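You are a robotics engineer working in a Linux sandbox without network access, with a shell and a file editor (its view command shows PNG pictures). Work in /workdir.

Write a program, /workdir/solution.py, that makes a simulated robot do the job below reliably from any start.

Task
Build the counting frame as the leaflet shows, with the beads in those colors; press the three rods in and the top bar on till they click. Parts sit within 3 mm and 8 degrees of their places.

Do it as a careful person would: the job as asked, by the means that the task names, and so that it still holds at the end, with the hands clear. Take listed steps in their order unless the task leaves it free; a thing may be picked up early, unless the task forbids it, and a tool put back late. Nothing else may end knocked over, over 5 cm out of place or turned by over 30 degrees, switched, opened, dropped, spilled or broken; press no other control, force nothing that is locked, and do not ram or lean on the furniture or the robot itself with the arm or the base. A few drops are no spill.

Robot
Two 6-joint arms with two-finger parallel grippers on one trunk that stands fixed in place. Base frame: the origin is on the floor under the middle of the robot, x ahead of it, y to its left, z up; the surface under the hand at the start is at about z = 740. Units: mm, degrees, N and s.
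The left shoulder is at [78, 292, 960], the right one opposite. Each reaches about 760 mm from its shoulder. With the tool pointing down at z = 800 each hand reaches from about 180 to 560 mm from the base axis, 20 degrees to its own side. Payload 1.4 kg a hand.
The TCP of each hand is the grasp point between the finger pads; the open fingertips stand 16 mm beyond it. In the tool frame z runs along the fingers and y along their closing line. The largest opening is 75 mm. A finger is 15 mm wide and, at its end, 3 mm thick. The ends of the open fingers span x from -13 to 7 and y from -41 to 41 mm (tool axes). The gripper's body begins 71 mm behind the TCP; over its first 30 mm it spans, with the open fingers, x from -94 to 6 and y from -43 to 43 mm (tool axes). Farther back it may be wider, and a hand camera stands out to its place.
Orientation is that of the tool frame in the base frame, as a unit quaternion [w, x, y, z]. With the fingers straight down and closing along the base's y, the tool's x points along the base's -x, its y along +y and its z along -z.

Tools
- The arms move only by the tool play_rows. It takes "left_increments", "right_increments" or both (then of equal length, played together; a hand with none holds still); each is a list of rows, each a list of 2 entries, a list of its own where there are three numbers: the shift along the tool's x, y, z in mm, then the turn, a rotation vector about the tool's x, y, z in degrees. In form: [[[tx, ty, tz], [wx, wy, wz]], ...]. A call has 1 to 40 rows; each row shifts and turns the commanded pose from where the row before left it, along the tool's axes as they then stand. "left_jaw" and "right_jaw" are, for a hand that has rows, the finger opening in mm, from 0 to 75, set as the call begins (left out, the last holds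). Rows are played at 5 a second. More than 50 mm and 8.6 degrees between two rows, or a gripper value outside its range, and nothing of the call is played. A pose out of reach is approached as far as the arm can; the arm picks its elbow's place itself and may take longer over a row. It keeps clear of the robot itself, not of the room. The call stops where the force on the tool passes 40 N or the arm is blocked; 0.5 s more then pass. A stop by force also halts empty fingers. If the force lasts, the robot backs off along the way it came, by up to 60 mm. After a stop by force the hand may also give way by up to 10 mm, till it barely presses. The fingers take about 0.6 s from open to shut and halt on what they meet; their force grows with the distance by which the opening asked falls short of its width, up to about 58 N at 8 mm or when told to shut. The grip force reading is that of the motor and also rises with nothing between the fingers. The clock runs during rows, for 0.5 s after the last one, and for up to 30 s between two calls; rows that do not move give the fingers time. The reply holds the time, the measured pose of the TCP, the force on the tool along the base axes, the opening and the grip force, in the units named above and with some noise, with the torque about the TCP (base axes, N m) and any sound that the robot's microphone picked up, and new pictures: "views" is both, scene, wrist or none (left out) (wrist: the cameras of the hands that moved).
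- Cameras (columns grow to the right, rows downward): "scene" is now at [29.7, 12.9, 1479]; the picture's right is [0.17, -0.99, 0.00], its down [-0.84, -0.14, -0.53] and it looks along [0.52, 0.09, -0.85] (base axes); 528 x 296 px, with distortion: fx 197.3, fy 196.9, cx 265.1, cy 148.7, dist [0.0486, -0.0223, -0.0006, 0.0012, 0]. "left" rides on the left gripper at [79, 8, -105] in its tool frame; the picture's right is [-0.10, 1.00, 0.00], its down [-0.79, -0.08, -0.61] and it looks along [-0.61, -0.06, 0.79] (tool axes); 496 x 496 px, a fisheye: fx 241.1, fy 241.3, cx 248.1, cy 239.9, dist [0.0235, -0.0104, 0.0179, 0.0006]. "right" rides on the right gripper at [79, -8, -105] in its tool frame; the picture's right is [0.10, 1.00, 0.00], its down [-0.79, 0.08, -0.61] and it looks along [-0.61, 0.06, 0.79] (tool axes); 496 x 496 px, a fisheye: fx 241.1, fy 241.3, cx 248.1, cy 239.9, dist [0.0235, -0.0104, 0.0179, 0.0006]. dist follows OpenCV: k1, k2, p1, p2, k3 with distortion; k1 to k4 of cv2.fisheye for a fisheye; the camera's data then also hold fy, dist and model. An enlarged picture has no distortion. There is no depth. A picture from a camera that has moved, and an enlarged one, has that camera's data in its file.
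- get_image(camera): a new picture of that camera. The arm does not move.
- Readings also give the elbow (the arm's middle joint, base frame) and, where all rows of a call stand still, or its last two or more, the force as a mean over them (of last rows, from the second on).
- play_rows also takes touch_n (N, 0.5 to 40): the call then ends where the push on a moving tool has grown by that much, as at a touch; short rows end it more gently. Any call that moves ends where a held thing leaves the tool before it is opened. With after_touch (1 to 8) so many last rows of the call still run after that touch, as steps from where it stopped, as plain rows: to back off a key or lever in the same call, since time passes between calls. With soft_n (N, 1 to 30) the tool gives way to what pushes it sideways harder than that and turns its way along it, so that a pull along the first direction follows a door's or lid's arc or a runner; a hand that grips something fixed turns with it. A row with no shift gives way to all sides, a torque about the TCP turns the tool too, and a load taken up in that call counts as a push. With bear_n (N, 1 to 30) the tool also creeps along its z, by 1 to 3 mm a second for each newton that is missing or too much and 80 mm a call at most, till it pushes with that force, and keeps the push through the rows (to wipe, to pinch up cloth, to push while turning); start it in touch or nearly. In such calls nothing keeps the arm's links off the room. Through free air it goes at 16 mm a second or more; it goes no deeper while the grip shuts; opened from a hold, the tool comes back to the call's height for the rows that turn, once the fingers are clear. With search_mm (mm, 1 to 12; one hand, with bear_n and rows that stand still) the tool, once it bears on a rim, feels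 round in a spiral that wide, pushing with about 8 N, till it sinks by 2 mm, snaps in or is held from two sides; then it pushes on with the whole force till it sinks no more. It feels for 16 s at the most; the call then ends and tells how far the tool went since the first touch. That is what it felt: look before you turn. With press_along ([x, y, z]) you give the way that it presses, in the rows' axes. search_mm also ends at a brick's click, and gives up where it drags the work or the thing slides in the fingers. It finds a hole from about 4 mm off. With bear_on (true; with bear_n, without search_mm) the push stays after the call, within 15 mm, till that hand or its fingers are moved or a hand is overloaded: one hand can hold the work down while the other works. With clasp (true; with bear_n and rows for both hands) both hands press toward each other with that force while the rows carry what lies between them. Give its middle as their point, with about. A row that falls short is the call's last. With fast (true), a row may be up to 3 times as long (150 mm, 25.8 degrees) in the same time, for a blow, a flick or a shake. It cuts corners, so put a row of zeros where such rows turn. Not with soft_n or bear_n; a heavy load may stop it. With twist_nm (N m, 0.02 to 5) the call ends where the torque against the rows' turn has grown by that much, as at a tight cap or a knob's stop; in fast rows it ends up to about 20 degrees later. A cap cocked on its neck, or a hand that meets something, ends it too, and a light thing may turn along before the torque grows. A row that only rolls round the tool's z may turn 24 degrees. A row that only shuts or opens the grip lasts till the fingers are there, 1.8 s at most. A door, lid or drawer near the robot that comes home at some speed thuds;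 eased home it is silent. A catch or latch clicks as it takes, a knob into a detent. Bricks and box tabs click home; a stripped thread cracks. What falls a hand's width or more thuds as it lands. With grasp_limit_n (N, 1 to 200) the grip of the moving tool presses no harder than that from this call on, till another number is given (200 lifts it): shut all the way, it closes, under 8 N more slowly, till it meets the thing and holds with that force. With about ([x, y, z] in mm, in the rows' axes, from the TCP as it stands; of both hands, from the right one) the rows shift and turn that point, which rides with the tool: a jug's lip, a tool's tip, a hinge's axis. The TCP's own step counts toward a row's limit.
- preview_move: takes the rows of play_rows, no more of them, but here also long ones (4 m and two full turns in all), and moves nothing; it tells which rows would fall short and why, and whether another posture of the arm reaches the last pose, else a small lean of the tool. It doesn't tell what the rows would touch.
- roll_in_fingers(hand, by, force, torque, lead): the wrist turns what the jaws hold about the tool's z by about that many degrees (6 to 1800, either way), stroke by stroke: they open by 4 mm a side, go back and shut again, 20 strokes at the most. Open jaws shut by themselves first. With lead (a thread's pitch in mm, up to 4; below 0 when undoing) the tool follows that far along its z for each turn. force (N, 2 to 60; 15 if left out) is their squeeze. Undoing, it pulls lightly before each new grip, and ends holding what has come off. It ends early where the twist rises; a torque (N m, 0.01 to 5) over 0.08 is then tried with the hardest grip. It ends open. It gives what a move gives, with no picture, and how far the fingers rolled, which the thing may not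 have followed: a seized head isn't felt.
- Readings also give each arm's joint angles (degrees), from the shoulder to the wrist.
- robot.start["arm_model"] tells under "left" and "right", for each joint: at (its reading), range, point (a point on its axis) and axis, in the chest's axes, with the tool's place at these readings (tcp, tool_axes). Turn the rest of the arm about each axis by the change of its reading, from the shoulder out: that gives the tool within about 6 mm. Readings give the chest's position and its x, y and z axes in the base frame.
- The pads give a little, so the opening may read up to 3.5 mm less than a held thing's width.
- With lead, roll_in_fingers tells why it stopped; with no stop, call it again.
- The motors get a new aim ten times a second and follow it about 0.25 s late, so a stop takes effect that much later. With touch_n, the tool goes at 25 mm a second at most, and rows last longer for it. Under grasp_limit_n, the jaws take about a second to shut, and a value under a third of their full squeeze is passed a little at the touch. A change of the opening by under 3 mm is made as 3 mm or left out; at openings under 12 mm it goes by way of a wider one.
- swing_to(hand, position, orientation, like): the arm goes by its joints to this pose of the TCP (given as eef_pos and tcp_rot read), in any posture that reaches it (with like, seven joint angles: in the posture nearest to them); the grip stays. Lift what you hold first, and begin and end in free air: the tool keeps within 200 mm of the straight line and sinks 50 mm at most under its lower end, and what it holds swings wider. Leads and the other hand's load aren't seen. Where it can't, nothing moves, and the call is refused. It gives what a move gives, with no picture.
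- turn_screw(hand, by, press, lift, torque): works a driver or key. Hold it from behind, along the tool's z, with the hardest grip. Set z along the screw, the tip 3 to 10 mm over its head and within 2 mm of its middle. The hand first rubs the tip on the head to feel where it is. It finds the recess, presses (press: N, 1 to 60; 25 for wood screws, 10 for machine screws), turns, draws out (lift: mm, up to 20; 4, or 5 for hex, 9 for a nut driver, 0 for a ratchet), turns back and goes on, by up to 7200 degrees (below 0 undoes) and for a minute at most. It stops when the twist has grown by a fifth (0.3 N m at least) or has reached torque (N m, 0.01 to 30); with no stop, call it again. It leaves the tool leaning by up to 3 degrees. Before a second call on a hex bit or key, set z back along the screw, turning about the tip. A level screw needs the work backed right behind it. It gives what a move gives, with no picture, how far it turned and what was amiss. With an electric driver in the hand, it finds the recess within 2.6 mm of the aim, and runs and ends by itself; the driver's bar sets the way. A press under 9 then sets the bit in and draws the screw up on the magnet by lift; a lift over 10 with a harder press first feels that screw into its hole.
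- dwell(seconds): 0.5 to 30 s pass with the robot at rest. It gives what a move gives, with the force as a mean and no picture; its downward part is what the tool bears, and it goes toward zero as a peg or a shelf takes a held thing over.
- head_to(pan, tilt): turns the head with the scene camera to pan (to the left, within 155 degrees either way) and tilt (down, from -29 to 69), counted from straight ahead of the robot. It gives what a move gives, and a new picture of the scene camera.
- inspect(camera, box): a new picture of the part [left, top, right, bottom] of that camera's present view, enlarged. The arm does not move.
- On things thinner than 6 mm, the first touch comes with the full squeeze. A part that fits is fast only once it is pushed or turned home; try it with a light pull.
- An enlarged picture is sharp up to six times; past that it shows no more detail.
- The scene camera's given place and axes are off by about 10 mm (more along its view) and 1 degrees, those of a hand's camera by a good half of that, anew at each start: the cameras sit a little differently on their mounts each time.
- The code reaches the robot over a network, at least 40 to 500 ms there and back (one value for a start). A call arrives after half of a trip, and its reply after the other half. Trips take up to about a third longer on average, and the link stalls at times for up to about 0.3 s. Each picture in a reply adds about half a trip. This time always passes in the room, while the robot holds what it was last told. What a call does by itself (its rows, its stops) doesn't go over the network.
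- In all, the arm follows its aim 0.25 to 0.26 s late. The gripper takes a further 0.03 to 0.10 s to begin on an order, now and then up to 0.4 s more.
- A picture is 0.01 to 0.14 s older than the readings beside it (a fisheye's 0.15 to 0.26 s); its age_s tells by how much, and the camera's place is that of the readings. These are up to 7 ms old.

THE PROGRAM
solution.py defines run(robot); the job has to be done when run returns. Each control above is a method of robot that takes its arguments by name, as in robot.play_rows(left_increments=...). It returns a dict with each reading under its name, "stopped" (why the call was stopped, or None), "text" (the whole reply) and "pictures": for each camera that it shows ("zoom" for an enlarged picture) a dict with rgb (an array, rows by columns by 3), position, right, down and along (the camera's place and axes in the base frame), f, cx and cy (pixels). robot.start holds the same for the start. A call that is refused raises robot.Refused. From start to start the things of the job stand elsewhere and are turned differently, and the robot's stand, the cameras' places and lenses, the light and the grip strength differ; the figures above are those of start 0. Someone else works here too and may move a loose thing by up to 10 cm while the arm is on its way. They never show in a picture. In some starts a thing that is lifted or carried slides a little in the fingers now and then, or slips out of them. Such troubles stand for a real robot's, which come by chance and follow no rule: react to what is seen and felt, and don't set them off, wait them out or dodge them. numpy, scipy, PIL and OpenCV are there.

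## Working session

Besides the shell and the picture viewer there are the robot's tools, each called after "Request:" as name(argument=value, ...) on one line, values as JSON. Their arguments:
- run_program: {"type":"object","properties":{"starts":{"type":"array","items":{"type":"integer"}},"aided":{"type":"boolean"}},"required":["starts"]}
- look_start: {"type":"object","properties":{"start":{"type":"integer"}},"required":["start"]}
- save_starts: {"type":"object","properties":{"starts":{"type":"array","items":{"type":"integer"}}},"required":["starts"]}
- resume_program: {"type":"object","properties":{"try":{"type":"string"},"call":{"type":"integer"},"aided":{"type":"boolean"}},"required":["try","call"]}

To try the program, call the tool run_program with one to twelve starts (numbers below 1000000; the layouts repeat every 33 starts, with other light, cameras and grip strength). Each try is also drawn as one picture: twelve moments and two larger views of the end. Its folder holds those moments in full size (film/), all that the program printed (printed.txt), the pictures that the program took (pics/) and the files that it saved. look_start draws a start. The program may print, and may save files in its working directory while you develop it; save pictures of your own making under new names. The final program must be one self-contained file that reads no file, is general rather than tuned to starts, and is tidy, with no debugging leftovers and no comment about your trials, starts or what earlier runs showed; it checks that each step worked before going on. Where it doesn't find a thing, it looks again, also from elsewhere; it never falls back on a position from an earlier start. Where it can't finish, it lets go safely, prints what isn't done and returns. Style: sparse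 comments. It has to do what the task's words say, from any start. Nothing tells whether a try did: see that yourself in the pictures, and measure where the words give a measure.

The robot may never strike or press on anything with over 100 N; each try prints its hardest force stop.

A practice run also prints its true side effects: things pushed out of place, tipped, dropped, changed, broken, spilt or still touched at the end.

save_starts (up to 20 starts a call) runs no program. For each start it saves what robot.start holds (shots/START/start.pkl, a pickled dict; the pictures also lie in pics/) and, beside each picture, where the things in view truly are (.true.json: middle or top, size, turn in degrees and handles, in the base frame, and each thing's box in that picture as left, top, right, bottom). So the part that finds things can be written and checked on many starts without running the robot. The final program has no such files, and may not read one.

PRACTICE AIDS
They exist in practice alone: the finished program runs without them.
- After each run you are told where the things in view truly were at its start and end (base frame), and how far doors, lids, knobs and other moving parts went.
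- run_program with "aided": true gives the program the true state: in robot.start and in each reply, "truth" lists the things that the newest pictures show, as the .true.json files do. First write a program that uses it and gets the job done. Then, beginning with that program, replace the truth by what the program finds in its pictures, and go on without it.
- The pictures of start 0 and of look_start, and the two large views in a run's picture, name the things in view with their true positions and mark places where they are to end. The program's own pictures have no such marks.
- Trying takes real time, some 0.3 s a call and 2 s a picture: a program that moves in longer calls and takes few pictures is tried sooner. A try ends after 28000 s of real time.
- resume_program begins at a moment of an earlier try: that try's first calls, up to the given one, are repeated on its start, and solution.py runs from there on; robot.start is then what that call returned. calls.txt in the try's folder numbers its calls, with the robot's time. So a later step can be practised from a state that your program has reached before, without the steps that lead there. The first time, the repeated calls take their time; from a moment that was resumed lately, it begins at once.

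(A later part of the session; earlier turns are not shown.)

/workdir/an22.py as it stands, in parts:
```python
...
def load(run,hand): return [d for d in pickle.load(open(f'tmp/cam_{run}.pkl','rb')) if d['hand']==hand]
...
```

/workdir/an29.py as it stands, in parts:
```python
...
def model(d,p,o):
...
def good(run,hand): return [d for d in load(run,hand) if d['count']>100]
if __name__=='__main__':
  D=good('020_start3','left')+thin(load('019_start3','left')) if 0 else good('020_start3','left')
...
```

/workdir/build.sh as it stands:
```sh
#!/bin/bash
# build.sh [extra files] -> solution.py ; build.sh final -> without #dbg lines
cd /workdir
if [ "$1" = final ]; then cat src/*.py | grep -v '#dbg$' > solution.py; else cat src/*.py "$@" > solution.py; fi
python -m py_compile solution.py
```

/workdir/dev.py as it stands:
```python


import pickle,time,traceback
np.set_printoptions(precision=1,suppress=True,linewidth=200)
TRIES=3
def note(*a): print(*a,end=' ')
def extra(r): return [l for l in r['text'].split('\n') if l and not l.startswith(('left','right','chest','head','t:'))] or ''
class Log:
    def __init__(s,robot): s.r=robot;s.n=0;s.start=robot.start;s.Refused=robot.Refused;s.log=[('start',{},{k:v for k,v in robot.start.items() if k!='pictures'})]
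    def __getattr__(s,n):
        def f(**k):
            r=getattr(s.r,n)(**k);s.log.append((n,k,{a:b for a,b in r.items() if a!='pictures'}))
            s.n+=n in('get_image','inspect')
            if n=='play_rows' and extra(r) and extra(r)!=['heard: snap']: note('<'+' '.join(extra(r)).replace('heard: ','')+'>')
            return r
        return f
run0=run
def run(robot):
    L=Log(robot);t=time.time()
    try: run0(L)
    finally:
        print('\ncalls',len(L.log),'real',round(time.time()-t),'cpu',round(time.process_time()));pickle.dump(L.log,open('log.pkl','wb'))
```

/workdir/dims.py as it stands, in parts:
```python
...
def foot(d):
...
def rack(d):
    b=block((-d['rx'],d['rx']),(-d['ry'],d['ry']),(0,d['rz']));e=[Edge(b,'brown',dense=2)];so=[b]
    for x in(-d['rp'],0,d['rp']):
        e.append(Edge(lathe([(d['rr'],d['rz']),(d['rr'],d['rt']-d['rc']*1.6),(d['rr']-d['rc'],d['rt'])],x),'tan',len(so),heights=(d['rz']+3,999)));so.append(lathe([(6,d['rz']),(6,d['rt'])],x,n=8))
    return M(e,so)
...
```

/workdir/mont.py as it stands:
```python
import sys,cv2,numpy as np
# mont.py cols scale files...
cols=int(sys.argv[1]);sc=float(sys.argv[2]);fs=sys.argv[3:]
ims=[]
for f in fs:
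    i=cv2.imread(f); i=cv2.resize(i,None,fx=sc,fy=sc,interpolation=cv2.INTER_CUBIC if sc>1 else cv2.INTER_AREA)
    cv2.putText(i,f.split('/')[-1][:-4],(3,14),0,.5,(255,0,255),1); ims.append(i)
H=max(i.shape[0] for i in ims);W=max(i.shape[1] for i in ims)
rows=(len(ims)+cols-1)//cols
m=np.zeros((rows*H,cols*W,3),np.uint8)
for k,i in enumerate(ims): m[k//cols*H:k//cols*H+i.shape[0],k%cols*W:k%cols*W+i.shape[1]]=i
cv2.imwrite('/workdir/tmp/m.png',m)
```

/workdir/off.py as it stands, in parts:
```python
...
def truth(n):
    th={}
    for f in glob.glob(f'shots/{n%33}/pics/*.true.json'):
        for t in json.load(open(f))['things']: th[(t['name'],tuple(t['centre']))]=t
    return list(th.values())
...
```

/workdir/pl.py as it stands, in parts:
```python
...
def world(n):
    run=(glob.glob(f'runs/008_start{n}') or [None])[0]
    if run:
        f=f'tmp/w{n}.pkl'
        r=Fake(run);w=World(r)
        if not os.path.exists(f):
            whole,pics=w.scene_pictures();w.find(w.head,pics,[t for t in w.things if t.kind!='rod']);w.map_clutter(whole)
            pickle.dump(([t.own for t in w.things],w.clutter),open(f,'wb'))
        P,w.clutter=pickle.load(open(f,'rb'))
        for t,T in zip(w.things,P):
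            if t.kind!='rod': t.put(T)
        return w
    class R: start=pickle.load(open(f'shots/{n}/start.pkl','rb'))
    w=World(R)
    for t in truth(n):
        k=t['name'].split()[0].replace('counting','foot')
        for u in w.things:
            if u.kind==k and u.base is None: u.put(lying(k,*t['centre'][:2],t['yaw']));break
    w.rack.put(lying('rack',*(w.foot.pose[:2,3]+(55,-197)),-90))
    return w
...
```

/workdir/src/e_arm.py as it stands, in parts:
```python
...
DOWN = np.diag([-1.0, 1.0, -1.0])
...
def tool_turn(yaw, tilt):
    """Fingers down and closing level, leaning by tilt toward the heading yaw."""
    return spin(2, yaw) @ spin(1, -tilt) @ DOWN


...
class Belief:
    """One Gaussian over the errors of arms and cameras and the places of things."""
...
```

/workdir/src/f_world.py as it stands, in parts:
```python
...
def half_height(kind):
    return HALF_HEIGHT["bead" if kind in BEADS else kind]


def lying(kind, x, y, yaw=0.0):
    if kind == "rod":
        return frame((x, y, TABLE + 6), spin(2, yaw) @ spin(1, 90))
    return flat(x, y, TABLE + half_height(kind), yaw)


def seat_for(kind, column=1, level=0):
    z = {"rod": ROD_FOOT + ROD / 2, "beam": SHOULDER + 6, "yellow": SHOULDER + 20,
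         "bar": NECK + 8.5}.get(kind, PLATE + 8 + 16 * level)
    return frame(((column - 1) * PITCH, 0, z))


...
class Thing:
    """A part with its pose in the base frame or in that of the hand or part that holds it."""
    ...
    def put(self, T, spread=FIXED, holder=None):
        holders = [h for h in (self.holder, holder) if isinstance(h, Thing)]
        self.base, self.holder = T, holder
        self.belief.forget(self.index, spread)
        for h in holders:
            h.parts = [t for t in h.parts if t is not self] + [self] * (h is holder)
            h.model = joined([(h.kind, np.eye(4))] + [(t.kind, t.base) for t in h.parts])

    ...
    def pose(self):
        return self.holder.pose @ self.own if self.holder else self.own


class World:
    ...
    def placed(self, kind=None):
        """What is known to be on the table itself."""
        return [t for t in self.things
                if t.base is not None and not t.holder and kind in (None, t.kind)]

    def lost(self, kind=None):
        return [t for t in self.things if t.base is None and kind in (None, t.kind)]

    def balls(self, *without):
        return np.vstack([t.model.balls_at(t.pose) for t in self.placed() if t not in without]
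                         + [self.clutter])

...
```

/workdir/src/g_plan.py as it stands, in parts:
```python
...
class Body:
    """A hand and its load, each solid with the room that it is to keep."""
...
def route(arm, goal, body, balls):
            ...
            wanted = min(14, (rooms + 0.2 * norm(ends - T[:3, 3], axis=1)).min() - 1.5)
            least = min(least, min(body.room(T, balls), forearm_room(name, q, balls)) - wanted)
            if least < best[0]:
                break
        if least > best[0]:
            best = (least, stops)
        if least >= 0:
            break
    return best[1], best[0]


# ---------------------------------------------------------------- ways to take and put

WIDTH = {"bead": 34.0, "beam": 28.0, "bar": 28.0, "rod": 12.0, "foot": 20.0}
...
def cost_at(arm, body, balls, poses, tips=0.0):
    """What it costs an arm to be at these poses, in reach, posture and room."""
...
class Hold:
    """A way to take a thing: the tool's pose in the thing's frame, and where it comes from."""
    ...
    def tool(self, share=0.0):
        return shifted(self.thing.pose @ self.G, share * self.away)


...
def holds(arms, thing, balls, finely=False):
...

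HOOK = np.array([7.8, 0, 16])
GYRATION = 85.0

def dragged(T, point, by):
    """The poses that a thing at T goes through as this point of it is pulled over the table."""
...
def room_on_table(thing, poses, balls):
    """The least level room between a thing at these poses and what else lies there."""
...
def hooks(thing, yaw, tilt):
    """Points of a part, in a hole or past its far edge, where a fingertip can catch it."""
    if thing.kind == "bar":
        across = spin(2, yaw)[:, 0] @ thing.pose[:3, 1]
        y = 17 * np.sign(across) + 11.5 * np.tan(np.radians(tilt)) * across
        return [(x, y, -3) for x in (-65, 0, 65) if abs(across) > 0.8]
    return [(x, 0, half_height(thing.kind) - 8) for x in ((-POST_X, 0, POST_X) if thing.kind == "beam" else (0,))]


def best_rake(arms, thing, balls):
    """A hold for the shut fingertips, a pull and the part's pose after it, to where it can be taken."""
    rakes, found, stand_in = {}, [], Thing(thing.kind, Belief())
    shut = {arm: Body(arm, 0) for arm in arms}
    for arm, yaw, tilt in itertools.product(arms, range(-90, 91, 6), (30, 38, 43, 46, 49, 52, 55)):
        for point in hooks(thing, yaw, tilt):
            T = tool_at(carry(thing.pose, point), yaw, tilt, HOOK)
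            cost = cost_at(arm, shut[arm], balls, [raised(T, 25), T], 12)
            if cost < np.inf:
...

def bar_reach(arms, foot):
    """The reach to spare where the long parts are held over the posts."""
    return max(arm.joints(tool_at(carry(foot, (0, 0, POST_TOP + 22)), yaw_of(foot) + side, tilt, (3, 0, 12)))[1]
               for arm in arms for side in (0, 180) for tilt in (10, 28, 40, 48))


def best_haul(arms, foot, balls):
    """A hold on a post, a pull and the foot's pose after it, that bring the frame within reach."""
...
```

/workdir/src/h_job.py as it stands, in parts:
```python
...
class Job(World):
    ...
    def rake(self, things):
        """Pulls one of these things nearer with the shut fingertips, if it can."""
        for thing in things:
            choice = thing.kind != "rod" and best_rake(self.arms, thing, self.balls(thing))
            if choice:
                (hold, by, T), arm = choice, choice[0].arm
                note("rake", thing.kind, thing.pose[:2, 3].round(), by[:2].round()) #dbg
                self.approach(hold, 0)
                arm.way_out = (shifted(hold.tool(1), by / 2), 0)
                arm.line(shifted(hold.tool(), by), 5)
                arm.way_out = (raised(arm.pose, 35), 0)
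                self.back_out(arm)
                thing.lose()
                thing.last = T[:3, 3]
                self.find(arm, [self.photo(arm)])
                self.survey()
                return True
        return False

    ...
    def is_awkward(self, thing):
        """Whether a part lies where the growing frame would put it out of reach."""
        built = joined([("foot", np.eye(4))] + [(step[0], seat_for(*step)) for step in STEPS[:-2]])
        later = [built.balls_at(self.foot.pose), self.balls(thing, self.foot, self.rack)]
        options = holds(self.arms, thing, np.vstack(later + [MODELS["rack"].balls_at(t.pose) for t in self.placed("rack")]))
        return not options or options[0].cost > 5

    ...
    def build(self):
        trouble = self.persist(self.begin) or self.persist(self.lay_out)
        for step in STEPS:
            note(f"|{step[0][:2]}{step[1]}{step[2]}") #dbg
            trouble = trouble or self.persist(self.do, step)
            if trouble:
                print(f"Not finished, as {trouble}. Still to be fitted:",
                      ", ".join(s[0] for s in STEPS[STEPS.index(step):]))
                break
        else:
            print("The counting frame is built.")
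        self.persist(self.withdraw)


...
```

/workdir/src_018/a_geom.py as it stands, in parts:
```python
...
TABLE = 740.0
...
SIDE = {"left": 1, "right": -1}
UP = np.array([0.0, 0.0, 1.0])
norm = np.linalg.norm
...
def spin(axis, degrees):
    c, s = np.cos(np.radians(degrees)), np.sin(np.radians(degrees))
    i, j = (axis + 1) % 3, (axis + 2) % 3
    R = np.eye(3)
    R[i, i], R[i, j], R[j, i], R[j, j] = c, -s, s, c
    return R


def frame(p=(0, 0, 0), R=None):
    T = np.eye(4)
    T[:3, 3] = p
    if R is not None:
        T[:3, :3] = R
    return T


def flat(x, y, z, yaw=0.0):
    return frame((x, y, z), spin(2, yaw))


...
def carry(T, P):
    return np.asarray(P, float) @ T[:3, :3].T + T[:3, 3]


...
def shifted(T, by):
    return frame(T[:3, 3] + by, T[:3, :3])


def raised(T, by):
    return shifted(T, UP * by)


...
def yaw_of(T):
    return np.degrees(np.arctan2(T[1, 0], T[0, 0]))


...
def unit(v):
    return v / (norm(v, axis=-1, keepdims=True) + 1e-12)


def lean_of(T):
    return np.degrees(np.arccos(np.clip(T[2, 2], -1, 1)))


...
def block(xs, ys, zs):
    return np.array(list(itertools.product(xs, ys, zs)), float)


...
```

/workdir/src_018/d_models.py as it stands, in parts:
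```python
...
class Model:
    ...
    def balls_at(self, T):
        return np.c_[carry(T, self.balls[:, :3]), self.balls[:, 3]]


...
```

```bash
cd /workdir && cat > t3.py <<'E'
from off import *
def world(n):
    class R: start=pickle.load(open(f'shots/{n}/start.pkl','rb'))
    w=Job(R)
    if os.path.exists(f'tmp/w{n}.pkl'):
        P,w.clutter=pickle.load(open(f'tmp/w{n}.pkl','rb'))
        for t,T in zip(w.things,P):
            if t.kind!='rod': t.put(T)
    else:
        for t in truth(n):
            k=t['name'].split()[0].replace('counting','foot').replace('top','bar').replace('middle','beam')
            for u in w.things:
                if u.kind==k and u.base is None: u.put(lying(k,*t['centre'][:2],t['yaw']));break
        w.rack.put(lying('rack',*(w.foot.pose[:2,3]+(55,-197)),-90))
    grid=block(np.arange(150, 900, 8), np.arange(-620, 621, 8), (TABLE,))
    hull = ConvexHull(np.vstack([t.model.balls_at(t.pose)[:, :2] for t in w.placed()])).equations
    w.ground = grid[(grid[..., :2] @ hull[:, :2].T + hull[:, 2]).max(-1) < 0][:, :2]
    return w
if __name__=='__main__':
  for n in map(int,sys.argv[1:]):
    w=world(n);print(n,[t.kind for t in w.lost()],'reach',round(bar_reach(w.arms,w.foot.pose)))
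    if bar_reach(w.arms,w.foot.pose)<=10:
        t0=time.process_time();c=best_haul(w.arms,w.foot,w.balls(w.foot));print(' haul',c and (c[0].arm.name,c[0].key,c[1],c[2][:2,3],yaw_of(c[2]),bar_reach(w.arms,c[2])),round(time.process_time()-t0,1))
        w.foot.put(c[2])
    for t in w.placed():
        if t.kind in('foot','rack'): continue
        if w.is_awkward(t):
            t0=time.process_time();hs=holds(w.arms,t,w.balls(t))
            c=None if hs else best_rake(w.arms,t,w.balls(t))
            print('  awkward',t.kind,t.pose[:2,3],len(hs),hs and round(hs[0].cost,1),c and (c[0].arm.name,c[1],c[2][:2,3],round(yaw_of(c[2]))),round(time.process_time()-t0,1),flush=True)
E
python -c "
import json,glob
print(set(t['name'] for f in glob.glob('shots/5/pics/*.true.json') for t in json.load(open(f))['things']))"
(python t3.py 8 5 0 1 2 3 4 6 7 9 > tmp/a.txt 2>&1 &  python t3.py 10 11 12 13 14 15 16 17 18 19 > tmp/b.txt 2>&1; wait); cat tmp/a.txt tmp/b.txt
```

```text
{'green bead', 'blue bead', 'red bead', 'yellow bead', 'counting frame foot'}
8 [] reach 4
 haul ('right', 80.0, array([-18.8,   6.8,   0. ]), array([ 559.9, -107.9]), np.float64(-97.73190792207322), np.float64(31.90567657367302)) 1.4
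  awkward green [ 740.7 -319.9] 0 [] None 0.8
  awkward yellow [657.7 -59.8] 1 2.0 None 0.1
5 ['beam', 'bar'] reach 18
0 [] reach 12
1 [] reach 23
  awkward red [ 640.9 -141.5] 2 2.7 None 0.2
  awkward yellow [636.7 -21.1] 1 2.1 None 0.2
2 ['beam', 'bar'] reach 83
3 ['beam', 'bar'] reach -4
 haul ('right', -80.0, array([-15.3, -12.9,   0. ]), array([517.9, 127.3]), np.float64(-94.48968878752241), np.float64(35.26446096897155)) 1.0
4 [] reach 27
6 ['beam', 'bar'] reach 47
  awkward blue [608. -87.] 14 0.3 None 0.2
7 ['beam', 'bar'] reach 100
9 [] reach 11
10 ['beam', 'bar'] reach 69
11 ['beam', 'bar'] reach 57
12 ['beam', 'bar'] reach 95
13 ['beam', 'bar'] reach 85
14 ['bar', 'green'] reach 45
15 ['beam', 'bar'] reach 122
16 ['bar', 'blue'] reach 88
17 [] reach -21
 haul ('left', -80.0, array([-20.,   0.,   0.]), array([548.1, -39.1]), np.float64(84.656101514556), np.float64(29.0022307844755)) 1.4
  awkward beam [474.5 -54.8] 0 [] ('right', array([-16.2, -11.8,  -0. ]), array([465.7, -66.9]), 91) 2.5
18 ['beam', 'bar'] reach 89
19 ['beam', 'bar'] reach 117
```

```bash
cd /workdir && python -c "
from t3 import *
for t in truth(8): print(t['name'],t['centre'],t['yaw'])
w=world(8)
for t in w.placed(): print(t.kind,t.pose[:3,3],round(yaw_of(t.pose)))
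"; ls runs/008_start8 runs/008_start8/pics | head -30
```

```text
counting frame foot [570.0, -100.0, 816.0] -90.0
red bead [650.0, 147.0, 748.0] 50.0
red bead [429.0, 99.0, 748.0] 101.0
red bead [534.0, -320.0, 748.0] -49.0
red bead [492.0, 176.0, 748.0] -67.0
blue bead [554.0, 142.0, 748.0] -139.0
blue bead [341.0, -164.0, 748.0] -80.0
blue bead [350.0, 141.0, 748.0] 67.0
blue bead [540.0, 38.0, 748.0] 179.0
green bead [552.0, -383.0, 748.0] -91.0
green bead [745.0, -302.0, 748.0] -19.0
green bead [470.0, -310.0, 748.0] -56.0
green bead [555.0, -245.0, 748.0] 110.0
yellow bead [339.0, -35.0, 748.0] -61.0
yellow bead [656.0, -44.0, 748.0] -41.0
yellow bead [609.0, 79.0, 748.0] 110.0
foot [ 569.7 -114.3  740. ] -91
rack [ 620.5 -310.6  740. ] 89
beam [ 468.6 -101.9  746. ] 86
bar [398.6 -87.9 748.5] 90
red [432.8  88.1 748. ] 0
red [498.2 164.2 748. ] -1
red [ 528.9 -334.   748. ] -1
red [656.  131.8 748. ] 0
blue [354.7 132.1 748. ] -2
blue [559.2 128.7 748. ] 1
blue [ 339.5 -173.3  748. ] 0
blue [542.7  24.8 748. ] 0
green [ 465.1 -322.4  748. ] -1
green [ 551.6 -259.2  748. ] -1
green [ 546.3 -397.5  748. ] -1
green [ 740.7 -319.9  748. ] -2
yellow [613.5  64.6 748. ] 0
yellow [657.7 -59.8 748. ] 0
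yellow [340.2 -43.9 748. ] 0
runs/008_start8:
calls.txt
film
film.png
pics
printed.txt
solution.py

runs/008_start8/pics:
000_left.json
000_left.png
000_right.json
000_right.png
000_scene.json
000_scene.png
004_scene.json
004_scene.png
005_scene.json
005_scene.png
006_zoom.json
006_zoom.png
007_zoom.json
007_zoom.png
008_zoom.json
008_zoom.png
009_zoom.json
009_zoom.png
010_zoom.json
010_zoom.png
011_zoom.json
```

Request:
look_start(start=8)

```text
t: 0.0
left_eef_pos: [262.3, 75.9, 1016.0]
left_tcp_rot: [0.0, 0.002, 1.0, -0.003]
left_force: [-0.2, 0.8, 0.0]
left_moment: [0.01, -0.03, 0.02]
left_gripper_width: 74.9
left_gripper_force: 0.1
left_joint angles: [42.2, 13.8, 0.0, 80.8, 85.2, 89.8, 42.0]
left_elbow: [121.9, 244.0, 1216.1]
right_eef_pos: [322.1, -226.5, 970.6]
right_tcp_rot: [0.001, -0.001, 1.0, 0.004]
right_force: [0.3, -1.2, 0.9]
right_moment: [0.01, -0.04, 0.02]
right_gripper_width: 74.9
right_gripper_force: 0.0
right_joint angles: [13.4, 9.2, 0.0, 96.8, 73.8, 89.6, 13.2]
right_elbow: [120.2, -286.0, 1221.0]
chest position: [-0.0, -0.0, 959.8]
chest axes: [[1.0, -0.0004, 0.0], [0.0004, 1.0, 0.0], [0.0, 0.0, 1.0]]
head pan, tilt: [-4.9, 57.1]
pictures: runs/021_start8/pics/000_scene.png, runs/021_start8/pics/000_right.png, runs/021_start8/pics/000_left.png
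```

```bash
cd /workdir && python mont.py 3 1 runs/008_start8/pics/00[6-9]_zoom.png runs/008_start8/pics/01[01]_zoom.png; python -c "
import cv2;print(cv2.imread('tmp/m.png').shape)"
```

```text
(592, 1584, 3)
```

View /workdir/runs/021_start8/pics/000_scene.png

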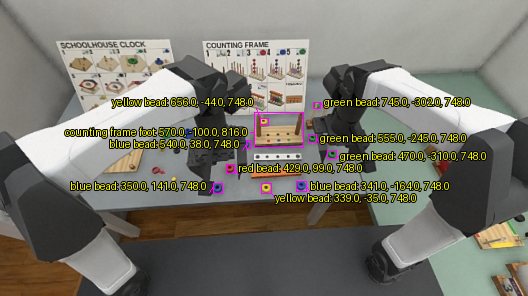

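```bash
cd /workdir && cat > t4.py <<'E'
from t3 import *
w=world(8)
for i,r in enumerate(t for t in w.things if t.kind=='rod'): r.put(seat_for('rod',i),holder=w.foot)
b=[t for t in w.placed('green') if t.pose[0,3]>700][0]
for dx,dy in ((0,0),(4,3),(-4,0),(8,0)):
    b.put(flat(740.7+dx,-319.9+dy+2,748))
    t0=time.process_time();hs=holds(w.arms,b,w.balls(b));c=best_rake(w.arms,b,w.balls(b))
    print(len(hs),c and (c[0].arm.name,round(c[0].cost,1),yaw_of(c[0].tool()@frame(R=DOWN)),180-lean_of(c[0].tool()),c[1],c[2][:2,3]),round(time.process_time()-t0,1))
w=world(5)
beam=w.lost('beam')[0]
for p in ((657,95,0),(657,95,90),(640,60,90),(670,0,90)):
  beam.put(lying('beam',*p));print(w.foot.pose[:2,3],yaw_of(w.foot.pose))
  t0=time.process_time();hs=holds(w.arms,beam,w.balls(beam));c=best_rake(w.arms,beam,w.balls(beam))
  print(p,len(hs),c and (c[0].arm.name,round(c[0].cost,1),yaw_of(c[0].tool()@frame(R=DOWN)),180-lean_of(c[0].tool()),c[1],c[2][:2,3],yaw_of(c[2])),round(time.process_time()-t0,1))
E
python t4.py
```

```text
0 None 0.9
0 None 0.8
0 ('right', np.float64(4.3), np.float64(29.999999999999996), np.float64(52.0), array([ -96.4, -114.9,   -0. ]), array([ 640.3, -432.8])) 1.4
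0 None 0.7
[545. -24.] -84.0
(657, 95, 0) 6 ('left', np.float64(0.3), np.float64(-18.0), np.float64(38.0), array([-38. ,  12.4,  -0. ]), array([619. , 107.4]), np.float64(0.0)) 1.0
[545. -24.] -84.0
(657, 95, 90) 0 ('left', np.float64(0.0), np.float64(-18.0), np.float64(38.0), array([-104.6,   34. ,   -0. ]), array([593.6, 139.1]), np.float64(120.74624068419165)) 1.0
[545. -24.] -84.0
(640, 60, 90) 0 ('left', np.float64(0.0), np.float64(-12.000000000000002), np.float64(38.0), array([-92.3, 118.2,  -0. ]), array([578. , 183.7]), np.float64(112.1960120756536)) 1.1
[545. -24.] -84.0
(670, 0, 90) 0 ('left', np.float64(0.3), np.float64(-48.00000000000001), np.float64(49.0), array([-100.4,  111.5,   -0. ]), array([602.8, 118. ]), np.float64(114.3951600977323)) 1.0
```

```bash
cd /workdir && python - <<'E'
import re
s=open('src/g_plan.py').read()
a=s.index('def best_rake');b=s.index('def bar_reach')
new='''def hook_holds(arms, thing, balls):
    """For each point that a fingertip can catch, the ways to do so and their headings."""
    found = {}
    for arm in arms:
        shut = Body(arm, 0)
        for yaw, tilt, roll in itertools.product(range(-90, 91, 6), range(30, 59, 4), (0, -35, 35, -70, 70)):
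            R = tool_turn(yaw, tilt) @ spin(2, roll)
            for point in hooks(thing, yaw, tilt):
                T = frame(carry(thing.pose, point) - R @ (7.8, -2.8 * np.sign(roll), 16), R)
                cost = cost_at(arm, shut, balls, [raised(T, 25), T], 12) + abs(roll) / 70
                if cost < np.inf:
                    found.setdefault(point[0], []).append(Hold(arm, thing, T, 25 * UP, (yaw, point), cost))
    return [sorted(options, key=lambda hold: hold.cost) for options in found.values()]


def best_rake(arms, thing, balls):
    """A hold for the shut fingertips, a pull and the part's pose after it, to where it can be taken."""
    found, stand_in, shut = [], Thing(thing.kind, Belief()), {arm: Body(arm, 0) for arm in arms}
    near = min(8, room_on_table(thing, [thing.pose], balls) - 2)
    lengths, aside = ((30, 60), 25) if thing.kind == "bar" else ((20, 40, 60, 85, 115, 150), 80)
    for options, length, way in itertools.product(hook_holds(arms, thing, balls), lengths, range(-105, 106, 15)):
        by = -length * spin(2, way)[:, 0]
        poses = list(dragged(thing.pose, options[0].key[1], by))
        if room_on_table(thing, poses, balls) < near:
            continue
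        for hold in [hold for hold in options if abs(hold.key[0] - way) < aside][:25]:
            path = [shifted(hold.tool(), s * by) for s in (0.25, 0.5, 0.75, 1)]
            cost = max(hold.cost, cost_at(hold.arm, shut[hold.arm], balls, path, 12))
            if cost < np.inf:
                gain = by @ unit((60, 300 * SIDE[hold.arm.name], TABLE) - thing.pose[:3, 3])
                found.append((cost + abs(hold.key[0] - way) / 60 - gain / 30, hold, by, poses[-1]))
                break
    best = (np.inf, None)
    for cost, hold, by, T in sorted(found, key=lambda rake: rake[0])[:30]:
        stand_in.put(T)
        then = min([h.cost for h in holds(arms, stand_in, balls)] + [12])
        if cost + then < best[0]:
            best = (cost + then, (hold, by, T))
        if then < 2.5:
            break
    return best[1]


'''
s=s[:a]+new+s[b:]
s=s.replace("HOOK = np.array([7.8, 0, 16])\n","").replace("half_height(thing.kind) - 8)","half_height(thing.kind) - 7)")
s=s.replace("    return best\n\n\n\n# ---","    return best\n\n\n# ---")
open('src/g_plan.py','w').write(s)
E
sed -i 's/yaw_of(c\[0\].tool()@frame(R=DOWN))/c[0].key,round(solve(c[0].arm.name,c[0].tool())[0][5])/' t4.py; python t4.py; python -c "
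from off import *
for r in (35,-35):
  R=tool_turn(0,45)@spin(2,r);print([(R@(7.8,y,16))[2] for y in (-2.8*np.sign(r),2.8*np.sign(r))])"
```

```text
0 ('right', np.float64(0.9), (18, (0, 0, 1.0)), -49, np.float64(50.0), array([ -75. , -129.9,   -0. ]), array([ 665.7, -447.8])) 2.4
0 ('right', np.float64(1.0), (18, (0, 0, 1.0)), -48, np.float64(50.0), array([-106.1, -106.1,   -0. ]), array([ 638.6, -421. ])) 2.2
0 ('right', np.float64(0.8), (18, (0, 0, 1.0)), -49, np.float64(50.0), array([-106.1, -106.1,   -0. ]), array([ 630.6, -424. ])) 2.3
0 ('right', np.float64(1.1), (18, (0, 0, 1.0)), -49, np.float64(50.0), array([-81.3, -81.3,  -0. ]), array([ 667.4, -399.2])) 2.2
[545. -24.] -84.0
(657, 95, 0) 6 ('left', np.float64(0.1), (-18, (0, 0, -1.0)), 1, np.float64(41.99999999999997), array([-58. ,  15.5,  -0. ]), array([599. , 110.5]), np.float64(0.0)) 3.6
[545. -24.] -84.0
(657, 95, 90) 0 ('left', np.float64(0.0), (-12, (80.0, 0, -1.0)), 0, np.float64(41.99999999999997), array([-99.6,  57.5,  -0. ]), array([594.9, 160.8]), np.float64(117.74767279879403)) 4.0
[545. -24.] -84.0
(640, 60, 90) 0 ('left', np.float64(0.0), (-18, (80.0, 0, -1.0)), -2, np.float64(38.0), array([-81.3,  81.3,  -0. ]), array([588.3, 146.4]), np.float64(111.63712073489026)) 3.8
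[545. -24.] -84.0
(670, 0, 90) 0 ('left', np.float64(0.3), (-18, (80.0, 0, -1.0)), 2, np.float64(41.99999999999997), array([-106.1,  106.1,   -0. ]), array([599.2, 113.5]), np.float64(116.01609946681945)) 4.2
[np.float64(-16.96731003411679), np.float64(-14.696063223150011)]
[np.float64(-16.96731003411679), np.float64(-14.696063223150011)]
```

View /workdir/tmp/m.png

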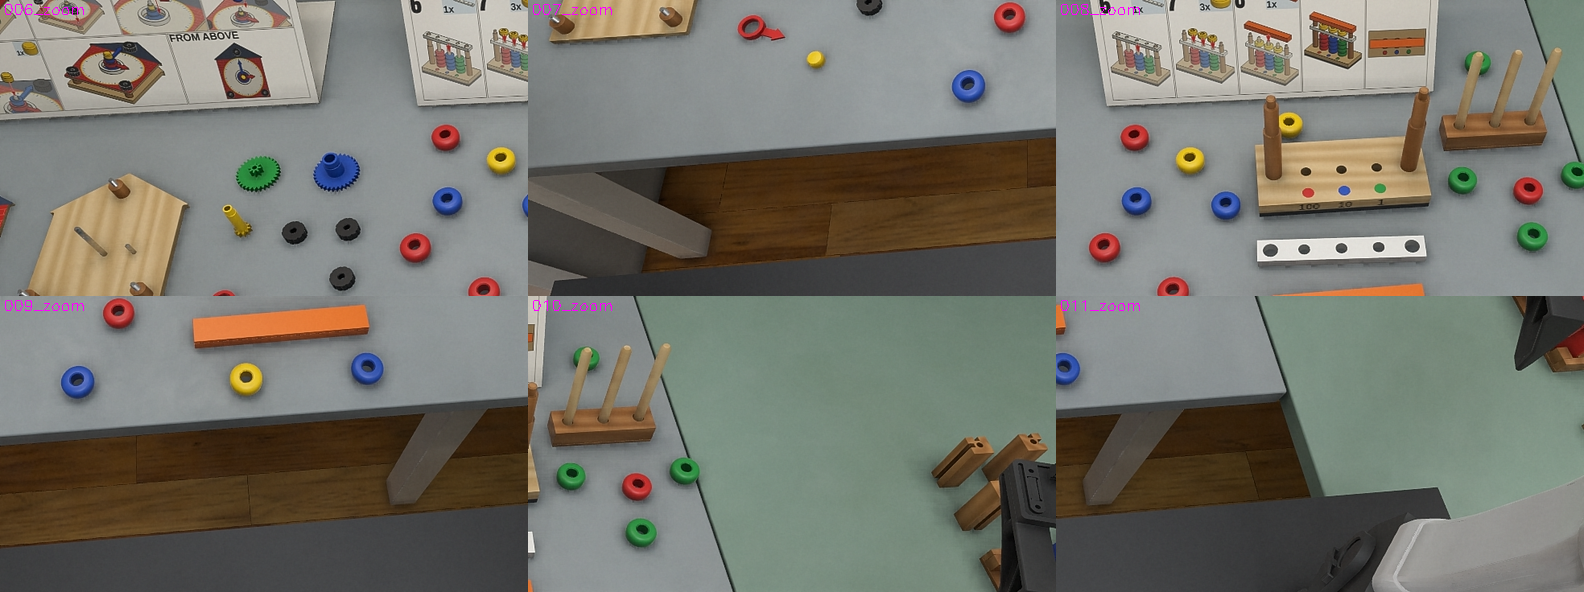

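```bash
cd /workdir && python - <<'E'
s=open('src/g_plan.py').read()
s=s.replace("def best_rake(arms, thing, balls):","def best_rake(arms, thing, balls, ground):")
s=s.replace("        if room_on_table(thing, poses, balls) < near:\n","        if room_on_table(thing, poses, balls) < near or norm(ground - poses[-1][:2, 3], axis=1).min() > 15:\n")
open('src/g_plan.py','w').write(s)
s=open('src/h_job.py').read()
s=s.replace("best_rake(self.arms, thing, self.balls(thing))","best_rake(self.arms, thing, self.balls(thing), self.ground)")
open('src/h_job.py','w').write(s)
E
sed -i 's/best_rake(w.arms,\([a-z]*\),w.balls([a-z]*))/best_rake(w.arms,\1,w.balls(\1),w.ground)/' t3.py t4.py; python t4.py
```

```text
0 ('right', np.float64(0.9), (18, (0, 0, 1.0)), -49, np.float64(50.0), array([-58. ,  15.5,  -0. ]), array([ 682.7, -302.4])) 1.9
0 ('right', np.float64(1.0), (18, (0, 0, 1.0)), -48, np.float64(50.0), array([-58. ,  15.5,  -0. ]), array([ 686.7, -299.4])) 1.6
0 ('right', np.float64(0.8), (18, (0, 0, 1.0)), -49, np.float64(50.0), array([-58. , -15.5,  -0. ]), array([ 678.7, -333.4])) 1.8
0 ('right', np.float64(1.1), (18, (0, 0, 1.0)), -49, np.float64(50.0), array([-73.6, -42.5,  -0. ]), array([ 675.1, -360.4])) 1.7
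[545. -24.] -84.0
(657, 95, 0) 6 ('left', np.float64(0.1), (-18, (0, 0, -1.0)), 1, np.float64(41.99999999999997), array([-58. ,  15.5,  -0. ]), array([599. , 110.5]), np.float64(0.0)) 3.0
[545. -24.] -84.0
(657, 95, 90) 0 ('left', np.float64(0.0), (-12, (80.0, 0, -1.0)), 0, np.float64(41.99999999999997), array([-99.6,  57.5,  -0. ]), array([594.9, 160.8]), np.float64(117.74767279879403)) 2.5
[545. -24.] -84.0
(640, 60, 90) 0 ('left', np.float64(0.0), (-18, (80.0, 0, -1.0)), -2, np.float64(38.0), array([-81.3,  81.3,  -0. ]), array([588.3, 146.4]), np.float64(111.63712073489026)) 3.5
[545. -24.] -84.0
(670, 0, 90) 0 ('left', np.float64(0.3), (-18, (80.0, 0, -1.0)), 2, np.float64(41.99999999999997), array([-106.1,  106.1,   -0. ]), array([599.2, 113.5]), np.float64(116.01609946681945)) 2.8
```

```bash
cd /workdir && ./build.sh dev.py
```

```text
(no output)
```

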